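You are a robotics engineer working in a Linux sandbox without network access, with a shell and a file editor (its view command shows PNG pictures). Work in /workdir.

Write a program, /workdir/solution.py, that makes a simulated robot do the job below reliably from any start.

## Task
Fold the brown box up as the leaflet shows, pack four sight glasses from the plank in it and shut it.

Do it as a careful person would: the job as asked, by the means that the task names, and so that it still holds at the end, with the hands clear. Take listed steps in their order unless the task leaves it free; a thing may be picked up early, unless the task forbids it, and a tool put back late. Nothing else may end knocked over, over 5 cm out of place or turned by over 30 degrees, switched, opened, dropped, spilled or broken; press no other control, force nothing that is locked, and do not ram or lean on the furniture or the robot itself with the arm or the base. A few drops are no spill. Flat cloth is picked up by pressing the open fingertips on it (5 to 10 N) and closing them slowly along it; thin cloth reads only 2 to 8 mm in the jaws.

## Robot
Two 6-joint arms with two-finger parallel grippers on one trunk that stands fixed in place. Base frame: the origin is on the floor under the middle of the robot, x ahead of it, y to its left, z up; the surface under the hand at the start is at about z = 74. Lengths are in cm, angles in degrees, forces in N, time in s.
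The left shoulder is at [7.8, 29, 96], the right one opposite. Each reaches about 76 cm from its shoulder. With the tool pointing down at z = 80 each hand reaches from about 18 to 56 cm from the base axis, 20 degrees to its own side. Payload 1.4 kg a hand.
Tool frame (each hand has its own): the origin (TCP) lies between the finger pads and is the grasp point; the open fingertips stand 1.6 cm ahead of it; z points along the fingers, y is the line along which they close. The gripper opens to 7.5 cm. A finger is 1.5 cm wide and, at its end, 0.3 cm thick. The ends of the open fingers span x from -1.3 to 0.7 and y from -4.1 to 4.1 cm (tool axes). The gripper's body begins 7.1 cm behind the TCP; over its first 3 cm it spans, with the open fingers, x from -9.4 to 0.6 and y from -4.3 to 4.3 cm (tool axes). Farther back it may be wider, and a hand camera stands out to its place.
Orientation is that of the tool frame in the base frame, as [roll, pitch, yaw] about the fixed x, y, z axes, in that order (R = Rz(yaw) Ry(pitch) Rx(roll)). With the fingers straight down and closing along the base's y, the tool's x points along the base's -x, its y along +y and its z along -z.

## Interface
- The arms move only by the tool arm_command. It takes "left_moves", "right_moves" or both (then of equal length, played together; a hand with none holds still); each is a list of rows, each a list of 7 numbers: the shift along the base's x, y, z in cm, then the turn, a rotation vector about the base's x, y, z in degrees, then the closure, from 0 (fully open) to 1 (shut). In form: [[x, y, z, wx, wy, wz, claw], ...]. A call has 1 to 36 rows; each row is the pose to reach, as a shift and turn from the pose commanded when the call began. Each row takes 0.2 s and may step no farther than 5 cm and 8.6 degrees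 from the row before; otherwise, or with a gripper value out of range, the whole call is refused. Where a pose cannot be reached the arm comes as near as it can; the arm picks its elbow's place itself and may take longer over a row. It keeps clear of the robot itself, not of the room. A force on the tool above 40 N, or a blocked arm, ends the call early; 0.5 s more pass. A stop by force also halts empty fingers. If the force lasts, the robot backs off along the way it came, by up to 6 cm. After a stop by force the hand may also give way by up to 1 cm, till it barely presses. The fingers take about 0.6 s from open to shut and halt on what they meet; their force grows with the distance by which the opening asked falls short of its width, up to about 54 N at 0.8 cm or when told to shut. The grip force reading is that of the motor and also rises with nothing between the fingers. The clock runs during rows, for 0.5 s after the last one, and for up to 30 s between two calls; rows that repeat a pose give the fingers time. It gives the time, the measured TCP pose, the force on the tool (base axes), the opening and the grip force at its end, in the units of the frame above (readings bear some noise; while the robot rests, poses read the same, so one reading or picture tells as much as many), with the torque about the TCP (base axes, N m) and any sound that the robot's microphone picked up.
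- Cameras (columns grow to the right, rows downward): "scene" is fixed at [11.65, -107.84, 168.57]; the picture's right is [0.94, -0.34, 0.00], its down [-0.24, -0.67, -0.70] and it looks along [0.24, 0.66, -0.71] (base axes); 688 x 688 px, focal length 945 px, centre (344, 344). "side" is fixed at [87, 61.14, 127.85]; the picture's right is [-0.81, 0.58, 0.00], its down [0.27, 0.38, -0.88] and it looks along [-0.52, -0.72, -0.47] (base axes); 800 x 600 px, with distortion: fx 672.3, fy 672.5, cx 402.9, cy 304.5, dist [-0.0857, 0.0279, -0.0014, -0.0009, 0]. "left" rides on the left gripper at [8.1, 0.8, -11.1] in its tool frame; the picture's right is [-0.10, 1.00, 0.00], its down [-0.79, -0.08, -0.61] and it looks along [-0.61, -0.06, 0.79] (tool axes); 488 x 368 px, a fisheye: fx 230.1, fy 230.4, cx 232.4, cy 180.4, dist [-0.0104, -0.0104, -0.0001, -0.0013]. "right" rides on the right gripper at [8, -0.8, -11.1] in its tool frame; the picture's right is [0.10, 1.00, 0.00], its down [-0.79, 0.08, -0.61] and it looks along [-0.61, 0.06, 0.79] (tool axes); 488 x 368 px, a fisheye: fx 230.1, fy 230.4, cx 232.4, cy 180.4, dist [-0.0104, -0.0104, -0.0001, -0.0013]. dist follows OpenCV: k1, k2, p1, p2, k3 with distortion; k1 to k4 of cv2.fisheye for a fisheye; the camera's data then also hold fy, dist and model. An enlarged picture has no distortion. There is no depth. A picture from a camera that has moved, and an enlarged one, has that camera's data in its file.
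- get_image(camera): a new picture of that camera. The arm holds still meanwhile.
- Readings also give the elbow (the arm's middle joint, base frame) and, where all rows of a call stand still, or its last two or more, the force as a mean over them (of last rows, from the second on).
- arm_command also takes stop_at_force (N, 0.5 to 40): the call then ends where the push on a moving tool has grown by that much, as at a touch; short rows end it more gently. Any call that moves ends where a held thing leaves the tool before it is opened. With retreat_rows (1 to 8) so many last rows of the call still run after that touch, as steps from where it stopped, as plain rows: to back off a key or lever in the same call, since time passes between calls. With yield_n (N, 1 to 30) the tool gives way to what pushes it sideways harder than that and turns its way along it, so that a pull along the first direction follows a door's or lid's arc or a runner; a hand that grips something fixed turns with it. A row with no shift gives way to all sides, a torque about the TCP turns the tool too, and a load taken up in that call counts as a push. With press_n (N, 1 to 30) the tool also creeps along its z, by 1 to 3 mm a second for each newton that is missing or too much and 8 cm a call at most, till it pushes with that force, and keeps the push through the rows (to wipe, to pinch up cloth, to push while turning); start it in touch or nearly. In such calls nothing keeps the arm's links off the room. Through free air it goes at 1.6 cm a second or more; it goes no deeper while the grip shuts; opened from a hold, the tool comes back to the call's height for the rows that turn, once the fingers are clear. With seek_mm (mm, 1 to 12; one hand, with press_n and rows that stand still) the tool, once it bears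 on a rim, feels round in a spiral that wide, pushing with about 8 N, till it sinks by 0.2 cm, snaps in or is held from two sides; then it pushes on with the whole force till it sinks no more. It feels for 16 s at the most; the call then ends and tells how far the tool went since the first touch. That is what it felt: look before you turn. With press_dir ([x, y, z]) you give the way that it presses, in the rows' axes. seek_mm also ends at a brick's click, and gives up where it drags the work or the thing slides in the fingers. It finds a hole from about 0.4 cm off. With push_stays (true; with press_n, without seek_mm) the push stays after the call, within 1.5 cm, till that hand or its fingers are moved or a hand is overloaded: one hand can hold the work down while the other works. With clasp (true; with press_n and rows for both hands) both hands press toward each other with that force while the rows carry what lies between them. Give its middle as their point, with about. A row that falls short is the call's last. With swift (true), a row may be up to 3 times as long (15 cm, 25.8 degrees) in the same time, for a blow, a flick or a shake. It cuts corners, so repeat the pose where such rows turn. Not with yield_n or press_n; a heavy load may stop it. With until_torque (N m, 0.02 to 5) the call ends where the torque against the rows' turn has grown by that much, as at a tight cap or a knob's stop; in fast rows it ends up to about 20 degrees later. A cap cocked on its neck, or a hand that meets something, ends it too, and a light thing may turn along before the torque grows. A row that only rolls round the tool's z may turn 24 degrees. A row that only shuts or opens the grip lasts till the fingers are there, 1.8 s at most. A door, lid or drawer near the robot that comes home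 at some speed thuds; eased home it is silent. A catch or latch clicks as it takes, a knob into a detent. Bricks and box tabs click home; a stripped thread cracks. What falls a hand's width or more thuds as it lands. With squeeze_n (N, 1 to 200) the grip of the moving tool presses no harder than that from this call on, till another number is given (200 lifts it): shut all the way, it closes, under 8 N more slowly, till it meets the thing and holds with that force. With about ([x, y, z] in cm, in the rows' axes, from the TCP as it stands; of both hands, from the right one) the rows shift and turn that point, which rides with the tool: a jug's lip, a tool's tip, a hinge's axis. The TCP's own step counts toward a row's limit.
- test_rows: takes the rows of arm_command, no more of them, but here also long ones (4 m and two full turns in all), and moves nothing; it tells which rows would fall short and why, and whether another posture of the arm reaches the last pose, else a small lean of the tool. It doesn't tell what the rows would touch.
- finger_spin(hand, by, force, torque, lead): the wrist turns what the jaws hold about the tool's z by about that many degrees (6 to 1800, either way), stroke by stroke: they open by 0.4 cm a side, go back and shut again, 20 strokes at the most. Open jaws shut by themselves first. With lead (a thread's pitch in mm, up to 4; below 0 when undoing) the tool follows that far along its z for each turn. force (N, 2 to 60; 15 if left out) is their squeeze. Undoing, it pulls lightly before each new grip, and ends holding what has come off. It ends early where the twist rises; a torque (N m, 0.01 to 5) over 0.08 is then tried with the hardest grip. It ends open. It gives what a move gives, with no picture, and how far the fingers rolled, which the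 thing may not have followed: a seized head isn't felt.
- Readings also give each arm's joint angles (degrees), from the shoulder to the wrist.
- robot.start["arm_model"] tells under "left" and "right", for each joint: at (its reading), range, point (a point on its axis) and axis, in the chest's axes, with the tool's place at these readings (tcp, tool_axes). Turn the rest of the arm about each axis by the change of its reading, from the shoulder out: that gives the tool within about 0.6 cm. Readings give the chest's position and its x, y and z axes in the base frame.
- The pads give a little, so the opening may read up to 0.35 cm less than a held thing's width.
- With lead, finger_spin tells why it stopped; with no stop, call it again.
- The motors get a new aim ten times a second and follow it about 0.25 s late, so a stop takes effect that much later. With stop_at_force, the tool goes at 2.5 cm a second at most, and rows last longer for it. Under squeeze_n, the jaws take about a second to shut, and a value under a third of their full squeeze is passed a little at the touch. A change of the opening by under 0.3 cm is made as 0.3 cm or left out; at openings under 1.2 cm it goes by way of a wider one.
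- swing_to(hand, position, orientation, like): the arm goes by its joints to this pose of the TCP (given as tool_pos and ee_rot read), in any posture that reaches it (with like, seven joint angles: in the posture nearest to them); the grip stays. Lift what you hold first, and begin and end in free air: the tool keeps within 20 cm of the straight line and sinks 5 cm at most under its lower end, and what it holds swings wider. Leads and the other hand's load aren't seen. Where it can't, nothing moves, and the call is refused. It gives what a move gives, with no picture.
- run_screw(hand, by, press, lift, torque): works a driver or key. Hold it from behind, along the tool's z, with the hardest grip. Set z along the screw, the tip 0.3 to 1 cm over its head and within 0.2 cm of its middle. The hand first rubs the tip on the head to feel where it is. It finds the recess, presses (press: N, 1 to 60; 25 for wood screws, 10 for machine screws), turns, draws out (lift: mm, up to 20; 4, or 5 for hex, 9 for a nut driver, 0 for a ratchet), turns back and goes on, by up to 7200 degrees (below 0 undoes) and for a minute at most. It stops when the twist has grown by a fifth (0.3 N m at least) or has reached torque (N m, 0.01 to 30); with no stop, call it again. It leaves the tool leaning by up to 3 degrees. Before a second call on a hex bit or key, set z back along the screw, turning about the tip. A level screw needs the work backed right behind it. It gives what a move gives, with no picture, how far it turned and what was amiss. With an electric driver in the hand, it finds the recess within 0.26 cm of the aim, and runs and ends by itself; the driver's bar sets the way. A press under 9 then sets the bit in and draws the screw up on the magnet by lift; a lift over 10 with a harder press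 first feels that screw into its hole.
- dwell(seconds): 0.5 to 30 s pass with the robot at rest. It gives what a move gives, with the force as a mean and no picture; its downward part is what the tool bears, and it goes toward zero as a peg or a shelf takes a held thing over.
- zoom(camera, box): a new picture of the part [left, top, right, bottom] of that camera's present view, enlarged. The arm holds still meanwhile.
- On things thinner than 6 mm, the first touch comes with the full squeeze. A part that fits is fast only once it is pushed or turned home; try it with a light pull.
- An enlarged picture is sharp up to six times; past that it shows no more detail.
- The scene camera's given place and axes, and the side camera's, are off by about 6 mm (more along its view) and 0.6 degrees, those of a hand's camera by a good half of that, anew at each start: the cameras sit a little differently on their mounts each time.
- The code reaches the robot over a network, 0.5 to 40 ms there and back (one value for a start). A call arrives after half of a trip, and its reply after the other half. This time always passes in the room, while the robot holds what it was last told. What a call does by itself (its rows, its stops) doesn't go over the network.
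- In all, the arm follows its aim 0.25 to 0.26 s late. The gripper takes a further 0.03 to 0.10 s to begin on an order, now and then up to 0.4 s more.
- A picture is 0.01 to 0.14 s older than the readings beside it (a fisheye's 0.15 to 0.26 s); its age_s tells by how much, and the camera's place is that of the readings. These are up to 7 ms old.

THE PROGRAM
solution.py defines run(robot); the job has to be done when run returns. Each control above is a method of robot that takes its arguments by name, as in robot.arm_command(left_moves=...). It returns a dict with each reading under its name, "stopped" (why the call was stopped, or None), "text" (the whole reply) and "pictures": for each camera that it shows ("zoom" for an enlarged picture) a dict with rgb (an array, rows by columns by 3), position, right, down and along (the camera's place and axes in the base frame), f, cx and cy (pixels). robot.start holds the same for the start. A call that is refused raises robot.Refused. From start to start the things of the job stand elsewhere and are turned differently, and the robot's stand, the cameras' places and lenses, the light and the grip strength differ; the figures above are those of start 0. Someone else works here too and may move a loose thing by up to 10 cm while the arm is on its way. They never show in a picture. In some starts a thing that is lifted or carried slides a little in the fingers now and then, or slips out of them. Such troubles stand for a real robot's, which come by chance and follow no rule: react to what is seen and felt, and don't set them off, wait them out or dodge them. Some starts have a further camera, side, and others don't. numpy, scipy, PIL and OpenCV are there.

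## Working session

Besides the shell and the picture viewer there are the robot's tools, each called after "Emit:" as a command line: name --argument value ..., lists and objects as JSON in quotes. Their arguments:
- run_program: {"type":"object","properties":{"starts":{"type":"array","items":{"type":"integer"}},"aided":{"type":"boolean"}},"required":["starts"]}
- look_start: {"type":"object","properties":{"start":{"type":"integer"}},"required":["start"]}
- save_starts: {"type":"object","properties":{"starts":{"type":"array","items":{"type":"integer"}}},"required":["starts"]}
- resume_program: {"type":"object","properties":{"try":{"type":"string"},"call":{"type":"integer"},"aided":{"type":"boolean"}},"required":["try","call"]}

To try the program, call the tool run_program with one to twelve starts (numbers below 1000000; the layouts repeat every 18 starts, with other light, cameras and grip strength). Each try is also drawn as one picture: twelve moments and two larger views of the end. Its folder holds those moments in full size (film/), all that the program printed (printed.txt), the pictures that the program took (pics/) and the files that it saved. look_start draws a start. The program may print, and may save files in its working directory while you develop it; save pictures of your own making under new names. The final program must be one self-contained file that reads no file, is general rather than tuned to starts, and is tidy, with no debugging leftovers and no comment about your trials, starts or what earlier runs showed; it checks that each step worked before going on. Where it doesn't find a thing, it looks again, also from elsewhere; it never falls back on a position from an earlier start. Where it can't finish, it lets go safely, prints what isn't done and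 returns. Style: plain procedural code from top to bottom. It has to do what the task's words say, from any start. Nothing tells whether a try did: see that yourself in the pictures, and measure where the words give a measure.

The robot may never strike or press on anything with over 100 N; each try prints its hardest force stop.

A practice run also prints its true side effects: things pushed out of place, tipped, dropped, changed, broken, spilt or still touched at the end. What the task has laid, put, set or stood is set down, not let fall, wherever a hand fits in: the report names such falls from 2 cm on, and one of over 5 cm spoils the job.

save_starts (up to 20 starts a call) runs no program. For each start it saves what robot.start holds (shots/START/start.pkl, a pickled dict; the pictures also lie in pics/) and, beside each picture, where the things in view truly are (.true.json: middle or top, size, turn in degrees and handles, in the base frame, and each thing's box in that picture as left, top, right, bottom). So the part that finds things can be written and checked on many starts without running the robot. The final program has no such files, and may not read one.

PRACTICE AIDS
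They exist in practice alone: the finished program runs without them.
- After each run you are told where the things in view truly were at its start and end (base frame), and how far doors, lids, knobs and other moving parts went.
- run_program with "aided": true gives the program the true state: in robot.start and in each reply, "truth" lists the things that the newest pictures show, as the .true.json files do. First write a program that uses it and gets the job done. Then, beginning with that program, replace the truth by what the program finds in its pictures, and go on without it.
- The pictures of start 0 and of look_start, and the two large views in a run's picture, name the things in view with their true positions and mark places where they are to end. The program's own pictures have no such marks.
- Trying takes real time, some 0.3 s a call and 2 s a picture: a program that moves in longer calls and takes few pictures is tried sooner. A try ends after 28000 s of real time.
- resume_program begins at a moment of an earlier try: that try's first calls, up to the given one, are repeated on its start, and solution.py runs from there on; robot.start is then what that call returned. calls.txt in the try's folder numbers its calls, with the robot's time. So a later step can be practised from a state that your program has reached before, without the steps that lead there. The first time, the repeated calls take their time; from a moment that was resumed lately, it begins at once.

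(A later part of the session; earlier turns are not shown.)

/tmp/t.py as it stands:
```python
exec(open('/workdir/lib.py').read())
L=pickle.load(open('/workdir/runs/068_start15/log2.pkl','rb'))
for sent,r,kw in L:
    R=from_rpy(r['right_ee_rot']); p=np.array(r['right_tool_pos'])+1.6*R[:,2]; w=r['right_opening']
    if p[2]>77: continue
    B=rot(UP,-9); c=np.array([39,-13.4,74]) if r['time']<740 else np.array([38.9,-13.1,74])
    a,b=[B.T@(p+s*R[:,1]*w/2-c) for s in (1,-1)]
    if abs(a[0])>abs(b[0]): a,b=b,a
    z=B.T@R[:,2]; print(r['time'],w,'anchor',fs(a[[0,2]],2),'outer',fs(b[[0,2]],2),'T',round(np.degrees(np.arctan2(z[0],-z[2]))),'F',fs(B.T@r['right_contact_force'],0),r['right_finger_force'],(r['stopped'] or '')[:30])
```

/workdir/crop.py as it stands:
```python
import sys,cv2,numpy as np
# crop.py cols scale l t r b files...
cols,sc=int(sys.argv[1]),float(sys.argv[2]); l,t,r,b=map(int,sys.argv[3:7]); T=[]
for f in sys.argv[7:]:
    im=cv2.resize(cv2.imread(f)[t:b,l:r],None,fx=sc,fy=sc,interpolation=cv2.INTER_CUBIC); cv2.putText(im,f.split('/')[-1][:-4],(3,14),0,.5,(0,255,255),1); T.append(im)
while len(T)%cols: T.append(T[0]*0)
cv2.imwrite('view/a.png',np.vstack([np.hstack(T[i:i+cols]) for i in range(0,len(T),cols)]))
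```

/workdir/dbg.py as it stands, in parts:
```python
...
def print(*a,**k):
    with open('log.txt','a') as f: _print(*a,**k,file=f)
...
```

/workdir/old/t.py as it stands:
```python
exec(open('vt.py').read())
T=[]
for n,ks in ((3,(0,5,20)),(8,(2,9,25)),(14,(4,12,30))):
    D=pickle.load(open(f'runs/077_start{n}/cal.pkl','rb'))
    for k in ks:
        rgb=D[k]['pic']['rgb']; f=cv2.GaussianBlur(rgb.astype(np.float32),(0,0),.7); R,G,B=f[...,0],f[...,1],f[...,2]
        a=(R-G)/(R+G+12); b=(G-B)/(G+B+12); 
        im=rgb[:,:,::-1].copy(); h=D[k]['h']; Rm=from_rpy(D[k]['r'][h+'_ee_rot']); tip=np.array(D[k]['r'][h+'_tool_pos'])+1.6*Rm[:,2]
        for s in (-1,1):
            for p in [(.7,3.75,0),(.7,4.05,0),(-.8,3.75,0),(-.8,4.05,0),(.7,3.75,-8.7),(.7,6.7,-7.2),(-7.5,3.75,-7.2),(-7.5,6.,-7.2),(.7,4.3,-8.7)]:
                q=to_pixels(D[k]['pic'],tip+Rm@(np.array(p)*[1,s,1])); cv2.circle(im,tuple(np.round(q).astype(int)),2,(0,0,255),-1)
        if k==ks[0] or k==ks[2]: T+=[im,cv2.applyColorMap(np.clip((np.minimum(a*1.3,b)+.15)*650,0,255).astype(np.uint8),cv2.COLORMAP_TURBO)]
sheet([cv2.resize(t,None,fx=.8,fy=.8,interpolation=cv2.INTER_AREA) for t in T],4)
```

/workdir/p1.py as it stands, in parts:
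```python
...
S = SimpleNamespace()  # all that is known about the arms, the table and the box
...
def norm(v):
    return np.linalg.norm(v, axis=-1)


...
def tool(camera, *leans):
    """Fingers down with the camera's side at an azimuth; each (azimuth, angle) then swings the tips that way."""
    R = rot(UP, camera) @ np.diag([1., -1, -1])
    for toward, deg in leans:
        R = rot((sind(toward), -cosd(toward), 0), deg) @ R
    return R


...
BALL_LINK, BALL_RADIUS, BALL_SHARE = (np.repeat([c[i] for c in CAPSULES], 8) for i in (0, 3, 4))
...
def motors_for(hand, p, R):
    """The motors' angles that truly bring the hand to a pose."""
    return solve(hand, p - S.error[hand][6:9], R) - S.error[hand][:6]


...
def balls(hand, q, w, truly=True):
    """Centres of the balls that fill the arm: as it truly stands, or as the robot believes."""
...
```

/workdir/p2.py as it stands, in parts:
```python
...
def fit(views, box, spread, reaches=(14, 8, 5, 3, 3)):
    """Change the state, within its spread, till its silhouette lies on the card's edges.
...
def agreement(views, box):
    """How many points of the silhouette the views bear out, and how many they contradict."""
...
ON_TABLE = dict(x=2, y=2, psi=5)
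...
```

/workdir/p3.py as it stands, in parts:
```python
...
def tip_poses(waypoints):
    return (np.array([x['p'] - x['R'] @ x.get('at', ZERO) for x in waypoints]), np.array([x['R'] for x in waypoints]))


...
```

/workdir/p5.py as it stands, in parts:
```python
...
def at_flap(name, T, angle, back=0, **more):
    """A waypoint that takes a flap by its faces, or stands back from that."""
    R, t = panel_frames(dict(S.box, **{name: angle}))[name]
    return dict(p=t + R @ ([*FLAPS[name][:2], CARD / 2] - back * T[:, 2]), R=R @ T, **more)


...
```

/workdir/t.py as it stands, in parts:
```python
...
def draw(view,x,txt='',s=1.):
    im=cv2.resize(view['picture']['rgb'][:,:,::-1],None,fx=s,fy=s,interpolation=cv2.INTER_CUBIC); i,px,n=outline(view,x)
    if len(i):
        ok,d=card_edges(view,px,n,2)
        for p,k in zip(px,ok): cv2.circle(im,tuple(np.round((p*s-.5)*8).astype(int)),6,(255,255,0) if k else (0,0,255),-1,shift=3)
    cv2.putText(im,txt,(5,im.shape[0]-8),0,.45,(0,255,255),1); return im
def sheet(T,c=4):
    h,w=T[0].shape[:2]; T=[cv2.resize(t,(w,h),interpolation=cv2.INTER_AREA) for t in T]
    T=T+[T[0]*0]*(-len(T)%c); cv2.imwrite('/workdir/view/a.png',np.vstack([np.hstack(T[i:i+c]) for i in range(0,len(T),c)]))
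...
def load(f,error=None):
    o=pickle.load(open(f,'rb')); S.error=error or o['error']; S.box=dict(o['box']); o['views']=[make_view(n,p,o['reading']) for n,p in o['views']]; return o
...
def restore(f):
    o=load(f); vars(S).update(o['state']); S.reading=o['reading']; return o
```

```bash
cd /workdir; ls runs | tail -15; cat runs/102_start31/log.txt | grep -v "== see approach" | cut -c1-200 | head -90
```

```text
100_start7
101_start5
102_start18
102_start19
102_start20
102_start21
102_start23
102_start24
102_start26
102_start31
102_start32
102_start33
102_start34
102_start35
900_x
-- calibrate done #44 t92 cpu 14
prise level -1.6 w 7.43 g 13.8 7.34/23 5.26/18 2.65/24
== see raise_wall:1215 #79 t141 box 47.4 -21.7 -18 (e -0.15 -0.64 -0.5) N 3(2)
prise level -1.0 w 7.42 g 13.9 7.27/24 6.82/24 5.63/19
== see raise_wall:1215 #117 t181 box 48.0 -21.7 -18 (e -0.24 -0.59 -0.6) N 18(19) Nbe 15(4)
== see drag_blank:1100 #140 t206 box 42.2 -20.4 -15 (e -0.01 -0.57 -0.3) Nbe 15(4)
bend 19 gap 2.5 w 5.99 5.78/18 5.29/20 4.64/18 == held #167 t232 box 42.2 -20.4 -15 (e -0.02 -0.58 -0.3) N 77
== see raise_wall:1215 #172 t239 box 42.2 -20.4 -15 (e -0.13 -0.55 -0.3) N 37(38) Nbe 15(4)
   STOP 203 stopped in row 3 (right hand): the force on the tool passed  succeeds:1753 raise_side_walls:1222 raise_wall:1207 bend_wall:1178
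== see raise_wall:1215 #211 t281 box 42.9 -20.6 -16 (e -0.10 -0.68 0.0) N 60(60) Nbe 10(7)
bend 60 gap 4.4 w 4.72 4.23/18 3.89/22 2.88/18 2.27/19 == held #242 t320 box 43.1 -20.5 -16 (e -0.11 -0.75 0.0) N 140 Nfe -12 Nbe -13
== see raise_wall:1215 #248 t327 box 43.1 -20.5 -16 (e -0.14 -0.63 -0.2) N 83(70) Nfe 0(0) Nbe -2(7)
bend 70 gap 4.5 w 5.0 4.12/24 2.99/20 2.18/17 1.96/20 == held #282 t368 box 43.7 -20.6 -16 (e -0.73 -0.45 -0.3) N 145 Nfe -24 Nbe -24
== see raise_wall:1215 #288 t375 box 43.7 -20.6 -16 (e -0.13 -0.60 -0.9) N 86(68) Nfe -9(0) Nbe -4(7)
== see drag_blank:1100 #310 t397 box 41.0 -20.2 -15 (e 0.10 -0.72 -0.0) N 86(68) Nfe -9(0) Nbe -4(7)
bend 68 gap 4.5 w 5.06 4.03/19 3.02/16 2.07/20 1.76/20 == held #341 t434 box 41.0 -20.2 -14 (e -0.01 -0.60 -1.2) N 150 Nfe -45 Nbe -45
== see raise_wall:1215 #347 t441 box 41.0 -20.2 -14 (e -0.11 -0.63 -1.0) N 90(75) Nfe -21(0) Nbe -21(7)
  pinch r -8.26 -1.64 1.62 |e 0.4 0.4 0.2 |r 1 -1 -0 |F 0 0 -0 | 0.22 56.6
== see shift_box:1112 #367 t465 box 41.6 -20.5 -6 (e -0.16 -0.51 -0.0) N 85(75) Nfe -21(0) Nbe -21(7)
prise level -1.6 w 6.35 g 13.9 6.28/27 5.96/23 3.02/23
== see raise_wall:1215 #406 t507 box 41.8 -20.5 -6 (e 0.01 -0.60 0.1) F 11(13) N 87(75) Nfe -21(0) Fbe 6(4) Nbe -21(7)
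bend 13 gap 2.4 w 6.26 6.1/21 5.69/25 5.02/20 == held #436 t538 box 41.9 -20.5 -6 (e 0.04 -0.61 0.0) F 64
== see raise_wall:1215 #444 t548 box 41.6 -20.5 -6 (e 0.05 -0.58 0.3) F 28(30) N 87(75) Nfe -21(0) Nbe -21(7)
bend 30 gap 2.8 w 6.26 5.85/22 4.55/20 3.58/16 3.37/18 2.93/21 2.32/26 2.0/32 1.84/30 == held #479 t591 box 40.1 -20.6 -3 (e 1.61 -0.51 -2.8) F 121 Fbe 1
== see raise_wall:1215 #486 t599 box 40.1 -20.6 -3 (e 0.23 -0.61 -0.7) F 60(64) N 87(75) Nfe -21(0) Fbe 6(6) Nbe -21(7)
   STOP 518 stopped in row 2 (right hand): the force on the tool passed  succeeds:1753 raise_side_walls:1225 raise_wall:1207 bend_wall:1178
== see raise_wall:1215 #526 t641 box 38.3 -20.6 -3 (e 0.21 -0.60 0.5) F 70(75) N 87(75) Nfe -21(0) Nbe -21(7)
-- raise_side_walls done #526 t641 cpu 29
  pinch l -8.72 6.04 1.28 |e -0.1 0.0 -0.1 |r -0 -0 -0 |F 0 -0 4 | 0.2 55.9
['T', 'far back ear', '-0.12 0.54 -0.83', '-0.99 -0.00 0.14']
  ear r 6.98 -5.05 1.80 |e 1.5 0.3 0.5 |r 1 -4 1 |F -4 -0 2 | 3.6 0.1
== bent #541 t670 box 38.1 -20.6 -3 (e 0.54 -0.61 -0.3) F 64 N 83 Nfe -7 Fbe 162
['T', 'near back ear', '0.12 0.54 -0.83', '-0.99 -0.00 -0.14']
   STOP 546 stopped in row 24 (right hand): the force on the tool passed succeeds:1753 turn_ears_in:1270 sweep_ear:1251
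  ear r -10.25 -8.46 2.69 |e 0.0 0.0 0.0 |r 0 0 0 |F -1 -1 6 | 3.67 3.7
== bent #547 t682 box 40.7 -19.8 0 tilt 1 N 78 Fbe 85 Nbe -84
  pinch r -8.49 -5.01 1.51 |e 0.2 -0.0 0.1 |r -0 -0 0 |F 1 -1 1 | 0.22 56.1
['T', 'near front ear', '-0.20 -0.64 -0.74', '0.92 0.13 -0.36']
  ear l -5.93 5.78 2.16 |e 0.2 0.9 0.9 |r 1 2 2 |F 6 12 20 | 3.55 0.1
== bent #574 t723 box 41.4 -21.1 -2 (e -0.54 0.70 2.5) N 82 Nfe 130
  pinch r 8.37 -4.93 1.22 |e -0.3 0.1 -0.2 |r 0 0 -0 |F 3 -1 -1 | 0.22 55.8
['T', 'far front ear', '0.20 -0.64 -0.74', '0.92 -0.13 0.36']
  ear l 7.39 4.69 2.46 |e 1.2 -0.2 1.2 |r -2 -2 1 |F -5 4 5 | 3.56 0.1
== bent #594 t760 box 41.2 -21.0 0 (e -0.14 -0.04 -0.1) F 83 Ffe 166
== see take_stock:827 #603 t776 box 41.1 -20.7 0 (e 0.06 -0.60 0.1) N 82(75) Nfe 69(85) Nbe -44(85)
== stock #603 t776 box 41.1 -20.7 0 (e 0.06 -0.60 0.1) N 82(75) Nbe -44(4)
Trouble: an ear has not gone in
['turn_ears_in:1275']
== trouble #604 t776 box 41.1 -20.7 0 (e 0.06 -0.60 0.1)
== see take_stock:827 #613 t786 box 41.1 -20.7 0 (e 0.02 -0.66 -0.0) N 82(75) Nbe -44(4)
== stock #613 t786 box 41.1 -20.7 0 (e 0.02 -0.66 -0.0) N 82(75) Nbe -44(4)
  pinch l -8.45 5.73 1.47 |e 0.2 -0.3 0.1 |r -1 -0 -0 |F -1 -1 4 | 0.22 55.9
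['T', 'near back ear', '0.11 0.64 -0.76', '-0.99 0.13 -0.03']
  ear r -7.03 -4.73 1.57 |e -1.6 0.7 0.3 |r 2 4 -1 |F 2 -1 -1 | 3.55 0.1
== bent #627 t815 box 40.9 -20.7 0 (e 0.37 -0.71 -0.3) Nfe 13
== see take_stock:827 #636 t831 box 40.9 -20.7 0 (e 0.07 -0.63 -0.3) N 83(75) Nfe 32(68) Nbe -44(85)
== stock #636 t831 box 40.9 -20.7 0 (e 0.07 -0.63 -0.3) N 83(75) Nbe -44(4)
Trouble: an ear has not gone in
['turn_ears_in:1275']
== trouble #637 t831 box 40.9 -20.7 0 (e 0.07 -0.63 -0.3)
== see take_stock:827 #646 t841 box 40.9 -20.7 0 (e 0.08 -0.66 -0.3) N 83(75) Nbe -44(4)
== stock #646 t841 box 40.9 -20.7 0 (e 0.08 -0.66 -0.3) N 83(75) Nbe -44(4)
  pinch l -8.43 5.90 1.57 |e 0.2 -0.1 0.2 |r -0 -0 0 |F -1 3 0 | 0.22 55.8
['T', 'near back ear', '0.11 0.64 -0.76', '-0.96 0.26 0.09']
  ear r -6.81 -4.55 1.43 |e -1.4 0.8 0.1 |r 2 4 -0 |F 2 -0 -1 | 3.55 0.1
== bent #660 t877 box 40.9 -20.8 0 (e 0.21 -0.65 -0.6) Nfe 6
  pinch r -8.57 -4.98 1.35 |e 0.1 0.0 -0.0 |r 0 -0 0 |F 1 -1 2 | 0.22 56.0
['T', 'near front ear', '-0.20 -0.64 -0.74', '0.92 0.13 -0.36']
  ear l -5.52 6.45 1.88 |e 0.6 1.6 0.6 |r 4 1 2 |F 5 20 26 | 3.56 0.0
== bent #679 t916 box 40.5 -21.2 -1 (e 0.66 -0.34 1.3) Nfe 115
== see take_stock:827 #688 t932 box 40.6 -21.0 0 (e 0.05 -0.71 -0.3) N 83(75) Nfe 54(85) Nbe -44(85)
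== stock #688 t932 box 40.6 -21.0 0 (e 0.05 -0.71 -0.3) N 83(75) Nbe -44(4)
Trouble: an ear has not gone in
['turn_ears_in:1275']
== trouble #689 t932 box 40.6 -21.0 0 (e 0.05 -0.71 -0.3)
== see take_stock:827 #698 t942 box 40.6 -21.0 0 (e -0.00 -0.79 -0.4) N 83(75) Nbe -44(4)
== stock #698 t942 box 40.6 -21.0 0 (e -0.00 -0.79 -0.4) N 83(75) Nbe -44(4)
  pinch l -8.34 5.83 1.58 |e 0.3 -0.2 0.2 |r -0 -1 0 |F 0 0 2 | 0.22 56.3
['T', 'near back ear', '-0.05 0.64 -0.76', '-0.92 0.26 0.28']
  ear r -5.95 -6.17 1.62 |e -0.5 -0.8 0.3 |r -1 1 -1 |F 3 -10 15 | 3.6 0.2
== bent #711 t969 box 41.2 -20.7 2 (e -0.50 -1.21 -2.6) Nfe 8
  pinch r -8.50 -4.94 1.40 |e 0.1 0.1 0.0 |r 0 0 0 |F -0 -1 3 | 0.22 55.9
['T', 'near front ear', '-0.20 -0.64 -0.74', '0.92 0.13 -0.36']
  ear l -5.48 6.46 1.95 |e 0.7 1.6 0.7 |r 4 1 2 |F 8 17 26 | 3.58 0.2
== bent #728 t1007 box 40.9 -21.1 0 (e 0.20 -0.32 1.2) Nfe 117
== see take_stock:827 #737 t1023 box 40.8 -20.9 1 (e 0.11 -0.65 -0.5) N 83(75) Nfe 57(85) Nbe -44(85)
== stock #737 t1023 box 40.8 -20.9 1 (e 0.11 -0.65 -0.5) N 83(75) Nbe -44(4)
Trouble: an ear has not gone in
['turn_ears_in:1275']
== trouble #738 t1023 box 40.8 -20.9 1 (e 0.11 -0.65 -0.5)
```

```bash
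cd /workdir; cat dry.py; cat t.py; cat sm.py; cat ed.py
```

```text
"""dry.py 'steps' starts... : kinematic dry run"""
exec(open('/workdir/t.py').read())
import traceback
def fs(v,n=1): return ' '.join(f'{x:.{n}f}' for x in v)
def where(): return ' '.join(f'{f.name}:{f.lineno}' for f in traceback.extract_stack() if f.filename[:2] in ('p4','p5','p6','p7'))
worst={}
class Fake:
    class Refused(Exception): pass
    def __init__(s,start): s.start=start; s.r={k:v for k,v in start.items() if k not in ('pictures','arm_model')}; s.r['stopped']=None
    def arm_command(s,**k):
        q={}
        for h in HANDS:
            p,R=read_pose(h,s.r); m=k.get(h+'_moves')
            if not m: continue
            m=np.array(m); Rs=from_rotvec(m[:,3:6])@R; tcp=p-1.6*R[:,2]+m[:,:3]; q[h]=solve(h,tcp+1.6*Rs[...,2],Rs,0)
            s.r[h+'_tool_pos']=list(tcp[-1]); s.r[h+'_ee_rot']=list(Rotation.from_matrix(Rs[-1]).as_euler('xyz',degrees=True)); s.r[h+'_opening']=max(OPEN*(1-m[-1,6]),.5); s.r[h+'_finger_force']=0
            w=where(); a=worst.setdefault((w,h),[9,9,0]); rr=reach_room(h,q[h]); a[2]=q[h][np.argmin(rr)] if rr.min()<a[0] else a[2]; a[0]=min(a[0],rr.min()); a[1]=min(a[1],arm_gap(h,q[h],OPEN*(1-m[:,6].mean())).min())
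        return dict(s.r)
    def dwell(s,**k): return dict(s.r)
def see(*a,**k): return []
def flap_angle(v,n): return S.box[n]
def peek(*a): pass
def show(*a): pass
def touch_down(hand,z): move(hand,dict(p=S.aim[hand]['p']-UP))
def press(hand,n,tries=0): move(hand,dict(F=n*UP)); S.heard+='click click'*(n==19)
def trim(*a): pass
def keep_pressing(hand,n): return n*UP
def load_centre(h): return ZERO
_pw,_bw=prise_wall,bend_wall
def prise_wall(s,e): _pw(s,e); S.box[SIDES[s]]=15; S.box['x']-=s
def bend_wall(s,e,d): _bw(s,e,d); S.box[SIDES[s]]+=33; S.box['x']-=s
_print=print
exec(open('dry_extra.py').read())
for n in sys.argv[2:]:
    st,th=shot(n); t=th['brown box']; S.error={n:np.zeros(15) for n in (*HANDS,'scene','side')}
    views=[make_view(k,p,st) for k,p in st['pictures'].items()]
    begin(Fake(st)); S.box.update(x=t['centre'][0],y=t['centre'][1],z=0.,psi=t['yaw']%360-180); map_table(views); TH=th
    real=glob.glob(f'runs/*_start{n}/cp*calibrate*')
    if real: s=pickle.load(open(sorted(real)[-1],'rb'))[0]; S.clear,S.edge=s['clear'],s['edge']
    else:
        cells=np.stack([*np.indices(MAP_SHAPE)*MAP_STEP+MAP_ORIGIN[:,None,None]],-1); gl=[t['centre'][:2] for f in glob.glob(f'shots/{n}/pics/*.true.json') for t in json.load(open(f))['things'] if t['name']=='sight glass']
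        pl=[t['centre'][:2] for f in glob.glob(f'shots/{n}/pics/*.true.json') for t in json.load(open(f))['things'] if 'plug' in t['name']]
        d=cdist(cells.reshape(-1,2),gl).min(1)-4.5
        if pl: d=np.minimum(d,cdist(cells.reshape(-1,2),pl).min(1)-1)
        d=np.minimum(d,S.edge+39-cells[...,0].ravel())
        S.clear=np.float32(d.clip(0).reshape(MAP_SHAPE))
    worst.clear(); out=[]; print=lambda *a,**k:out.extend(a) if type(a[0])==str and a[0] in FLAPS else 0
    park('right')
    for step in sys.argv[1].split(';'):
        try: exec(step)
        except Trouble as e: out.append(f'TROUBLE {e} {[f"{f.name}:{f.lineno}" for f in traceback.extract_tb(e.__traceback__)][2:]}'); break
        out.append(fs([S.box[k] for k in ('x','y','psi')],0)+' |')
    print=_print; print(n,'edge',S.edge,*out)
    for (w,h),a in worst.items():
        if a[0]<1.5 or a[1]<.8: print('     ',h[0],fs(a[:2]),w,'q',fs(a[2],0))
import os,glob,pickle,json,time,sys
for f in sorted(os.path.basename(g) for g in glob.glob('/workdir/p[1-9].py')): exec(compile(open('/workdir/'+f).read(),f,'exec'))
np.set_printoptions(precision=2,suppress=True,linewidth=170)
S.error={n:np.zeros(15) for n in (*HANDS,'scene')}
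S.gain={}
FLAT=dict(x=0.,y=0.,z=0.,psi=0.,pitch=0.,roll=0.,**dict.fromkeys(PANELS,0.))
def fs(v,n=1): return ' '.join(f'{x:.{n}f}' for x in v)
def draw(view,x,txt='',s=1.):
    im=cv2.resize(view['picture']['rgb'][:,:,::-1],None,fx=s,fy=s,interpolation=cv2.INTER_CUBIC); i,px,n=outline(view,x)
    if len(i):
        ok,d=card_edges(view,px,n,2)
        for p,k in zip(px,ok): cv2.circle(im,tuple(np.round((p*s-.5)*8).astype(int)),6,(255,255,0) if k else (0,0,255),-1,shift=3)
    cv2.putText(im,txt,(5,im.shape[0]-8),0,.45,(0,255,255),1); return im
def sheet(T,c=4):
    h,w=T[0].shape[:2]; T=[cv2.resize(t,(w,h),interpolation=cv2.INTER_AREA) for t in T]
    T=T+[T[0]*0]*(-len(T)%c); cv2.imwrite('/workdir/view/a.png',np.vstack([np.hstack(T[i:i+c]) for i in range(0,len(T),c)]))
def shot(n):
    s=pickle.load(open(f'/workdir/shots/{n}/start.pkl','rb')); th={t['name']:t for f in glob.glob(f'/workdir/shots/{n}/pics/*.true.json') for t in json.load(open(f))['things']}
    return s,th
def load(f,error=None):
    o=pickle.load(open(f,'rb')); S.error=error or o['error']; S.box=dict(o['box']); o['views']=[make_view(n,p,o['reading']) for n,p in o['views']]; return o
def load_cp(f):
    s,d=pickle.load(open(f,'rb')); vars(S).update(s); return d
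def restore(f):
    o=load(f); vars(S).update(o['state']); S.reading=o['reading']; return o
#!/usr/bin/env python3
"""compact summary of runs"""
import sys,glob,re
for d in sorted(glob.glob(f'/workdir/runs/{sys.argv[1]}*'),key=lambda s:(s.split('_start')[0],int(re.sub(r'\D','',s.split('_start')[1]) or 0))):
    L=open(d+'/log.txt').read().splitlines(); o=[]; st={}
    for l in L:
        if l.startswith('==') or '== ' in l:
            for a,v in re.findall(r' (F|N|Ffe|Nfe|Fbe|Nbe|fr|top|in|bk|lid|tk|Fw|Nw) (-?\d+)',l.split('==')[1]): st[a]=v
        if l.startswith('prise'): o.append('p')
        elif l.startswith('bend'): o.append('b')
        elif 'STOP' in l: o.append('[STOP'+l.split()[1]+' '+l.split()[-1]+']')
        elif 'SHORT' in l: o.append('[SHORT '+l.split()[-1]+']')
        elif 'heard' in l: o.append('('+re.sub(r' \w+:\d+','',l.split('heard ')[1])[:30]+')')
        elif l.startswith('-- '): o.append(' '+l[3:8]+'@'+l.split('#')[1].split()[0]+' ')
        elif 'see drag' in l: o.append('d')
        elif 'glass error' in l: o.append('g')
        elif l.startswith('TROUBLE') or l.startswith('Trouble'): o.append(' !!'+l[:170].replace("'",'')+' ')
    print(d.split('/')[-1],''.join(o),'|',' '.join(f'{a}{v}' for a,v in st.items()))
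def sub(f,a,b):
    s=open('/workdir/'+f).read(); assert s.count(a)==1,(f,s.count(a),a); open('/workdir/'+f,'w').write(s.replace(a,b))
def between(f,a,b,new):
    """replace from the start of a up to the start of b"""
    s=open('/workdir/'+f).read(); assert s.count(a)==1,(f,s.count(a),a); i=s.index(a); j=s.index(b,i+1) if b else len(s); open('/workdir/'+f,'w').write(s[:i]+new+s[j:])
```

```bash
cd /workdir; cat > z1.py <<'E'
exec(open('/workdir/t.py').read())
import re
for d in sorted(glob.glob('runs/102_*')):
    out=[]
    for f in sorted(glob.glob(d+'/look*.pkl')):
        o=pickle.load(open(f,'rb'))
        if 'raise_wall:1215' in o['where']: out.append(f[-8:-4])
    L=[l for l in open(d+'/log.txt') if 'see raise_wall' in l]
    print(d[9:], ' '.join(' '.join(re.findall(r' ([NF] \d+\(\d+\))',l)[-1:]) for l in L))
E
python3 z1.py; ls runs/102_start31/look02*
```

```text
start18 N 4(4) N 19(19) N 34(39) N 79(83) N 76(83) N 76(83) N 76(83) N 76(83) N 76(83) N 76(83)
start19 N 8(9) N 30(30) N 63(64) N 85(88) F 9(10) F 27(31) F 66(65) F 81(82)
start20 N 7(8) N 30(28) N 65(68) N 85(87) F 9(9) F 24(26) F 45(45) F 68(68) F 82(84)
start21 N 11(11) N 25(25) N 50(50) N 84(85) F 7(9) F 23(31) F 38(40) F 69(64) F 83(81)
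start23 N 5(5) N 20(19) N 26(24) N 65(69) N 82(85) F 10(10) F 30(36) F 74(75) F 81(81)
start24 N 3(4) N 17(22) N 32(38) N 65(68) N 70(70) N 73(74) F 10(11) F 25(27) F 47(46) F 66(66) F 80(81)
start26 N 8(8) N 28(27) N 63(59) N 78(80) N 75(80) F 32(40) F 79(76)
start31 N 3(2) N 18(19) N 37(38) N 60(60) N 83(70) N 86(68) N 90(75) N 87(75) N 87(75) N 87(75) N 87(75)
start32 N 6(5) N 20(20) N 34(33) N 80(83) F 9(13) F 23(31) F 32(42) F 43(43) F 69(69) F 80(81)
start33 N 5(5) N 23(24) N 46(47) N 61(63) N 84(86) F 8(10) F 25(29) F 36(40) F 83(82)
start34 N 10(12) N 17(18) N 25(28) N 63(65) N 75(77) F 8(11) F 25(31) F 29(35) F 37(40) F 68(66) F 73(74) 
start35 N 14(13) N 31(30) N 84(84) F 8(8) F 25(28) F 37(40) F 65(67) F 74(77)
runs/102_start31/look0211.pkl
runs/102_start31/look0216.pkl
runs/102_start31/look0248.pkl
runs/102_start31/look0254.pkl
runs/102_start31/look0288.pkl
runs/102_start31/look0295.pkl
```

```bash
cd /workdir; cat > z2.py <<'E'
exec(open('/workdir/t.py').read())
o=restore('runs/102_start31/look0248.pkl'); V=o['views']; print(o['true'],{k:round(float(v),1) for k,v in S.box.items() if v})
T=[]
for ang in (8,30,55,80,88):
    x=fit(V,dict(S.box,near=ang),{**ON_TABLE,'near':15,'near back ear':4})[0]; print(ang,x['near'],x['near back ear'],agreement(V,x))
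x=fit(V,dict(S.box,near=80),{**ON_TABLE,'near':15,'near back ear':4})[0]
T+= [draw(v,x,'fit',1.6) for v in V]
x=dict(x,near=83,**{'near back ear':-2}); print(agreement(V,x))
T+= [draw(v,x,'true',1.6) for v in V]
sheet(T,2)
E
python3 z2.py
```

```text
{'x': 43.1, 'y': -20.5, 'psi': -16.0, 'tilt': 0, 'far': 0.2, 'near': 82.8, 'far front ear': 0.9, 'near front ear': 0.1, 'far back ear': 0.5, 'near back ear': -1.5, 'front': 0.6, 'top': -0.1, 'inner': -0.0, 'back': 0.1, 'lid': -0.1} {'x': 43.0, 'y': -21.2, 'psi': -16.0, 'near': 59.6, 'near back ear': 7.0}
8 -0.39151680935822664 4.192589092287162 (np.int64(365), np.int64(75))
30 0.16053969426746778 5.032129438855008 (np.int64(367), np.int64(75))
55 69.67969121383183 7.191481136545103 (np.int64(525), np.int64(11))
80 85.20916108802271 5.937216213669928 (np.int64(486), np.int64(1))
88 85.28610163853386 5.94441979212986 (np.int64(489), np.int64(1))
(np.int64(507), np.int64(1))
```

View /workdir/view/a.png

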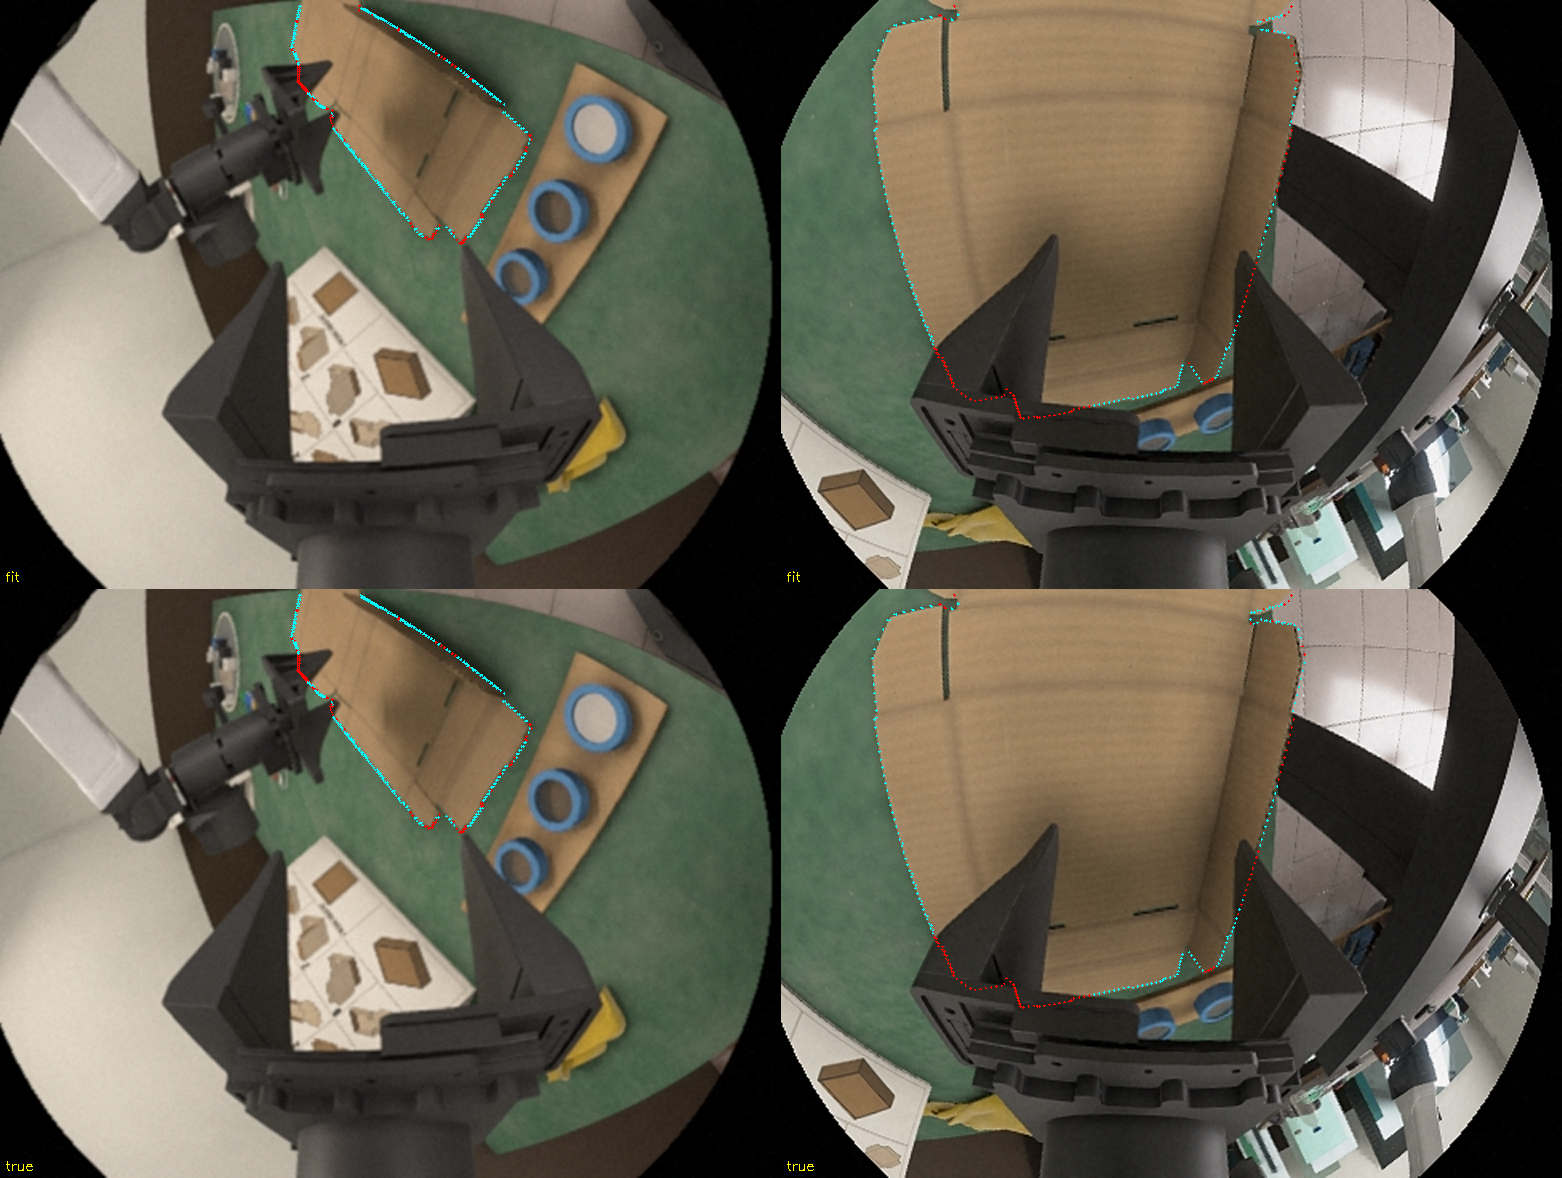

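```bash
cd /workdir; grep -n -E "SHORT|STOP|Trouble|wing" runs/102_start23/log.txt | cut -c1-260 | head -12; echo; grep -n -E "SHORT|STOP|Trouble|wing|rolled" runs/102_start18/log.txt | cut -c1-260 | head -30; python3 - <<'E'
import cv2,numpy as np
a=cv2.imread('start0/pics/000_side.png'); b=cv2.imread('start0/pics/000_scene.png'); b=cv2.resize(b,(600,600)); cv2.imwrite('view/a.png',np.hstack([a,b]))
E
```

```text
16:   STOP 217 stopped in row 2 (right hand): the held thing left the tool; succeeds:1753 raise_side_walls:1222 raise_wall:1207 bend_wall:1184
17:   STOP 221 stopped in row 2 (right hand): the held thing left the tool; succeeds:1753 raise_side_walls:1222 raise_wall:1207 bend_wall:1184
75:far wing 11.0 [ 41.   2.   0. -23.  36.] [-1.  0.  0.]
77:  far wing r 9.65 -25.36 0.12 |e -0.3 -0.0 0.0 |r -0 0 1 |F 0 -1 -2 | 0.23 27.3
79:near wing 7.8 [ 41.   0.   0. -65.  38.] [ 1. -0.  0.]
81:   SHORT right hand out of reach, approached as far as the arm can row 4 (row 4: the arm would meet the robot's body; short by 0.5 cm and 5.0 degrees) succeeds:1753 fold_lid_flaps:1487 crease_lid:1455 crease_flap:1435 hover:777 go:771
82:   SHORT right hand out of reach, approached as far as the arm can row 1 (row 1: the arm would meet the robot's body; short by 0.5 cm and 6.0 degrees) succeeds:1753 fold_lid_flaps:1487 crease_lid:1455 crease_flap:1435 hover:777 go:771
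83:   SHORT right hand out of reach, approached as far as the arm can row 1 (row 1: the arm would meet the robot's body; short by 0.6 cm and 6.0 degrees) succeeds:1753 fold_lid_flaps:1487 crease_lid:1455 crease_flap:1435 hover:777 go:771
84:   SHORT right hand out of reach, approached as far as the arm can row 1 (row 1: the arm would meet the robot's body; short by 0.6 cm and 6.0 degrees) succeeds:1753 fold_lid_flaps:1487 crease_lid:1455 crease_flap:1435 hover:777 go:771
85:   SHORT right hand out of reach, approached as far as the arm can row 1 (row 1: the arm would meet the robot's body; short by 0.6 cm and 6.0 degrees) succeeds:1753 fold_lid_flaps:1487 crease_lid:1455 crease_flap:1435 hover:777 go:771
86:   SHORT right hand out of reach, approached as far as the arm can row 1 (row 1: the arm would meet the robot's body; short by 0.6 cm and 6.0 degrees) succeeds:1753 fold_lid_flaps:1487 crease_lid:1455 crease_flap:1435 hover:777 go:771
87:   SHORT right hand out of reach, approached as far as the arm can row 1 (row 1: the arm would meet the robot's body; short by 0.6 cm and 6.0 degrees) succeeds:1753 fold_lid_flaps:1487 crease_lid:1455 crease_flap:1435 hover:777 go:771

62:Trouble: an ear has not gone in
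79:   STOP 623 stopped in row 1 (left hand): the held thing left the tool;  succeeds:1753 make_front:1353 roll_front:1310
89:far wing 10.0 [ 46.  -5.   0. -38.  38.] [-1.   0.3  0. ]
91:  far wing r 9.91 -25.42 0.18 |e -0.1 -0.1 0.0 |r 0 -0 0 |F -1 0 0 | 0.23 28.4
92:== rolled #687 t934 box 42.6 -10.1 -36 tilt 39 lid -6 tk -18 Fw 114
93:near wing 6.0 [ 47.   2.   0. -65.  31.] [ 1.  -0.3  0. ]
95:   STOP 699 stopped in row 8 (right hand): the arm was blocked (forearm  succeeds:1753 fold_lid_flaps:1487 crease_lid:1455 crease_flap:1435 hover:777 go:771
96:   SHORT right hand out of reach, approached as far as the arm can row 8 (row 8: the arm would meet the robot's body; short by 0.7 cm and 9.0 degrees) succeeds:1753 fold_lid_flaps:1487 crease_lid:1455 crease_flap:1435 hover:777 go:771
97:   STOP 700 stopped in row 3 (right hand): the arm was blocked (forearm  succeeds:1753 fold_lid_flaps:1487 crease_lid:1455 crease_flap:1436
98:   SHORT right hand out of reach, approached as far as the arm can row 3 (row 3: the arm would meet the robot's body; short by 0.7 cm and 6.0 degrees) succeeds:1753 fold_lid_flaps:1487 crease_lid:1455 crease_flap:1436
99:  near wing r -10.74 -31.45 4.13 |e 0.2 0.0 0.1 |r 0 0 -0 |F 11 4 -0 | 0.0 37.4
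100:   STOP 702 stopped in row 3 (right hand): the arm was blocked (forearm  succeeds:1753 fold_lid_flaps:1487 crease_lid:1455 crease_flap:1440
101:   SHORT right hand out of reach, approached as far as the arm can row 3 (row 3: the arm would meet the robot's body; short by 0.6 cm and 4.0 degrees) succeeds:1753 fold_lid_flaps:1487 crease_lid:1455 crease_flap:1440
102:== rolled #703 t964 box 40.6 -1.0 -63 tilt 31
106:== rolled #720 t1004 box 43.6 -13.9 -3 tilt 26 tk 109 Fw 57
107:near wing 5.9 [ 48.   2.   0. -45.  46.] [ 1.  -0.3  0. ]
109:  near wing r -10.02 -25.34 -0.70 |e -0.0 -0.0 -0.2 |r -0 0 0 |F 1 0 0 | 0.2 53.8
110:== rolled #741 t1045 box 44.0 -1.9 -45 tilt 47 top 88 in 93 tk 32 Nw 117
117:Trouble: a flap of the lid has sprung back
127:== rolled #844 t1186 box 45.0 -11.9 -1 tilt 26 tk 112
186:Trouble: the lid is not shut with its tuck inside
191:Trouble: the lid is not shut with its tuck inside
222:Trouble: the lid is not shut with its tuck inside
227:Trouble: the lid is not shut with its tuck inside
```

View /workdir/view/a.png

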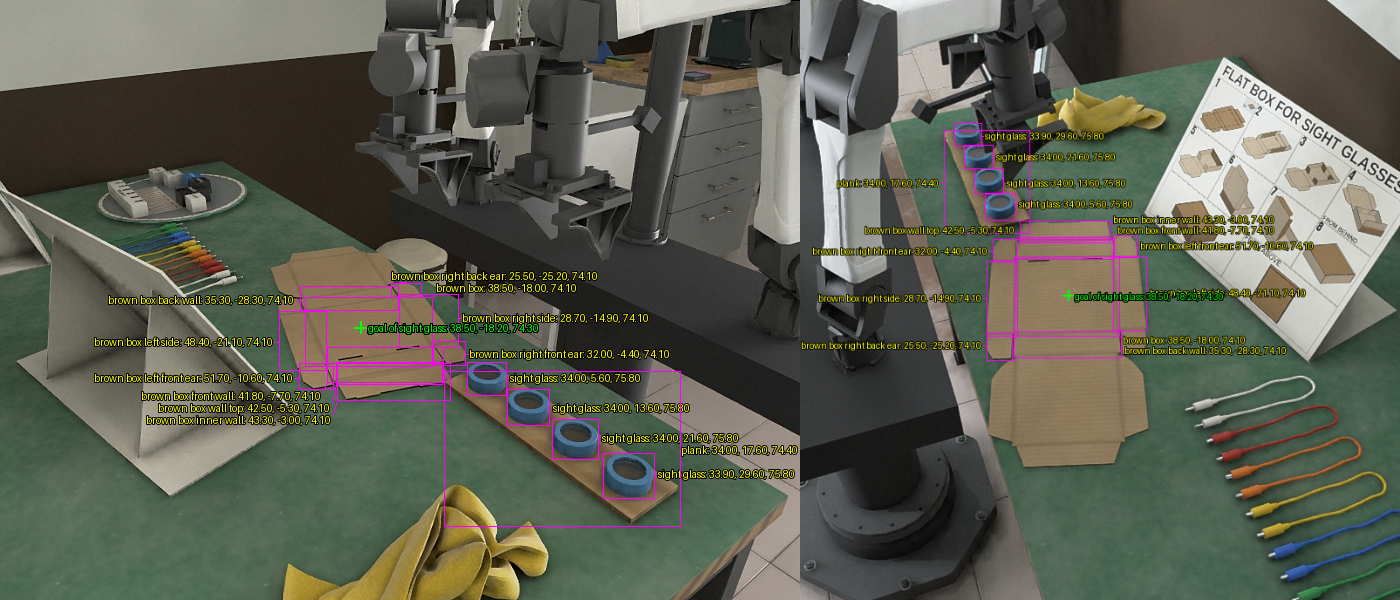

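```bash
cd /workdir; cat > z3.py <<'E'
exec(open('/workdir/t.py').read())
c=json.load(open('start0/pics/000_side.json')); print({k:v for k,v in c.items() if k!='rgb'})
P=np.array([87,61.14,127.85]); A=np.array([[-0.81,0.58,0],[0.27,0.38,-0.88],[-0.52,-0.72,-0.47]])
K=np.array([[672.3,0,402.9],[0,672.5,304.5],[0,0,1]]); d=np.array([-0.0857,0.0279,-0.0014,-0.0009,0])
for px in ((622,232),(668,240),(644,246),(645,236)):
    x,y=cv2.undistortPoints(np.float32([[px]]),K,d)[0,0]; r=np.array([x,y,1])@A; print(px,P+r*(84.9-P[2])/r[2])
for run,calls in (('102_start18',(699,700,702)),('102_start23',None)):
    L=open(f'runs/{run}/calls.txt').read().splitlines()
    print(L[699][:600] if calls else '')
E
python3 z3.py; python3 crop.py 2>/dev/null | head -3; python3 - <<'E'
import cv2
a=cv2.imread('/workdir/start0/pics/000_side.png')[0:300,560:760]; cv2.imwrite('/workdir/view/a.png',cv2.resize(a,None,fx=2.5,fy=2.5))
E
grep -E "^(698|699|700|702) " runs/102_start18/trace.txt | cut -c1-330
```

```text
{'position': [87.0, 61.14, 127.85], 'right': [-0.8117, 0.5841, 0.0], 'down': [0.2742, 0.3811, -0.8829], 'along': [-0.5157, -0.7167, -0.4695], 'f': 672.3, 'cx': 402.9, 'cy': 304.5, 'fy': 672.5, 'dist': [-0.0857, 0.0279, -0.0014, -0.0009, 0], 'model': 'radial', 'age_s': 0.071}
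(622, 232) [-6.65 -4.3  84.9 ]
(668, 240) [-10.19   2.53  84.9 ]
(644, 246) [-4.63  1.77 84.9 ]
(645, 236) [-8.44 -0.84 84.9 ]
700 959.5 s arm_command

698 get_image succeeds:1753 fold_lid_flaps:1487 crease_lid:1455 crease_flap:1434 see:1826 see:684 look:1821 look:535 
699 arm_command succeeds:1753 fold_lid_flaps:1487 crease_lid:1455 crease_flap:1435 hover:777 go:771 l 48.0 2.6 77.4 F -0 -1 -0 w 0.86 g 53.6 | r 13.3 -4.3 98.8 F 3 -1 1 w 6.94 g 0.1
700 arm_command succeeds:1753 fold_lid_flaps:1487 crease_lid:1455 crease_flap:1436 l 48.0 2.6 77.4 F -3 2 1 w 0.86 g 53.8 | r 13.5 -4.2 99.0 F 11 -10 -5 w 6.94 g 0.1
702 arm_command succeeds:1753 fold_lid_flaps:1487 crease_lid:1455 crease_flap:1440 l 48.1 2.5 77.5 F -5 2 0 w 0.86 g 53.7 | r 13.9 -4.0 99.3 F 12 -10 -6 w 0.0 g 38.3
```

View /workdir/view/a.png

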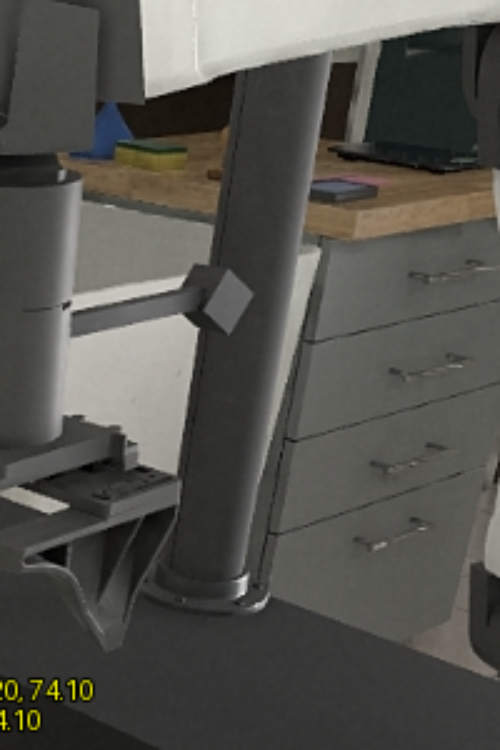

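```bash
cd /workdir; cat > z3.py <<'E'
exec(open('/workdir/t.py').read())
for run in ('102_start18','102_start23'):
  for f in sorted(glob.glob(f'runs/{run}/look*.pkl')):
    o=pickle.load(open(f,'rb'))
    if 'crease_flap:1434' in o['where'] and int(f[-8:-4])>0:
        restore(f); n=int(f[-8:-4])
        for name,cam in (('near wing',(345,75)),('near wing',(0,90))):
            if S.box['psi']<-55:
                T=tool(cam[0],(cam[1],90)); S.robot=None
                p,R=tip_poses([at_flap(name,T,*x) for x in ((0,5.5),(0,0),(60,0),(120,0))]); q=motors_for('right',p,R); b=balls('right',q,7,False)
                g=norm(b[...,:2]-[-7,0])-BALL_RADIUS-4
                print(run,n,cam,q[:,0].round(),g.min(1).round(1),BALL_LINK[g.argmin(1)],b[0,g[0].argmin()])
E
python3 z3.py
```

```text
102_start18 698 (345, 75) [107.  98.  85.  67.] [-4.4  0.6  8.   9.4] [2 2 2 0] [ -3.64   1.65 109.93]
102_start18 698 (0, 90) [109.  98.  89.  80.] [-4.2  1.3  6.2  8. ] [1 1 1 0] [ -3.97  -0.45 105.09]
102_start23 599 (345, 75) [113. 105.  91.  78.] [-7.6 -3.3  4.5  5.9] [2 2 2 0] [ -6.84   0.46 116.83]
102_start23 599 (0, 90) [116. 107.  97.  91.] [-5.9 -3.4  1.7  3.9] [1 1 1 0] [ -8.32  -0.43 110.4 ]
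```

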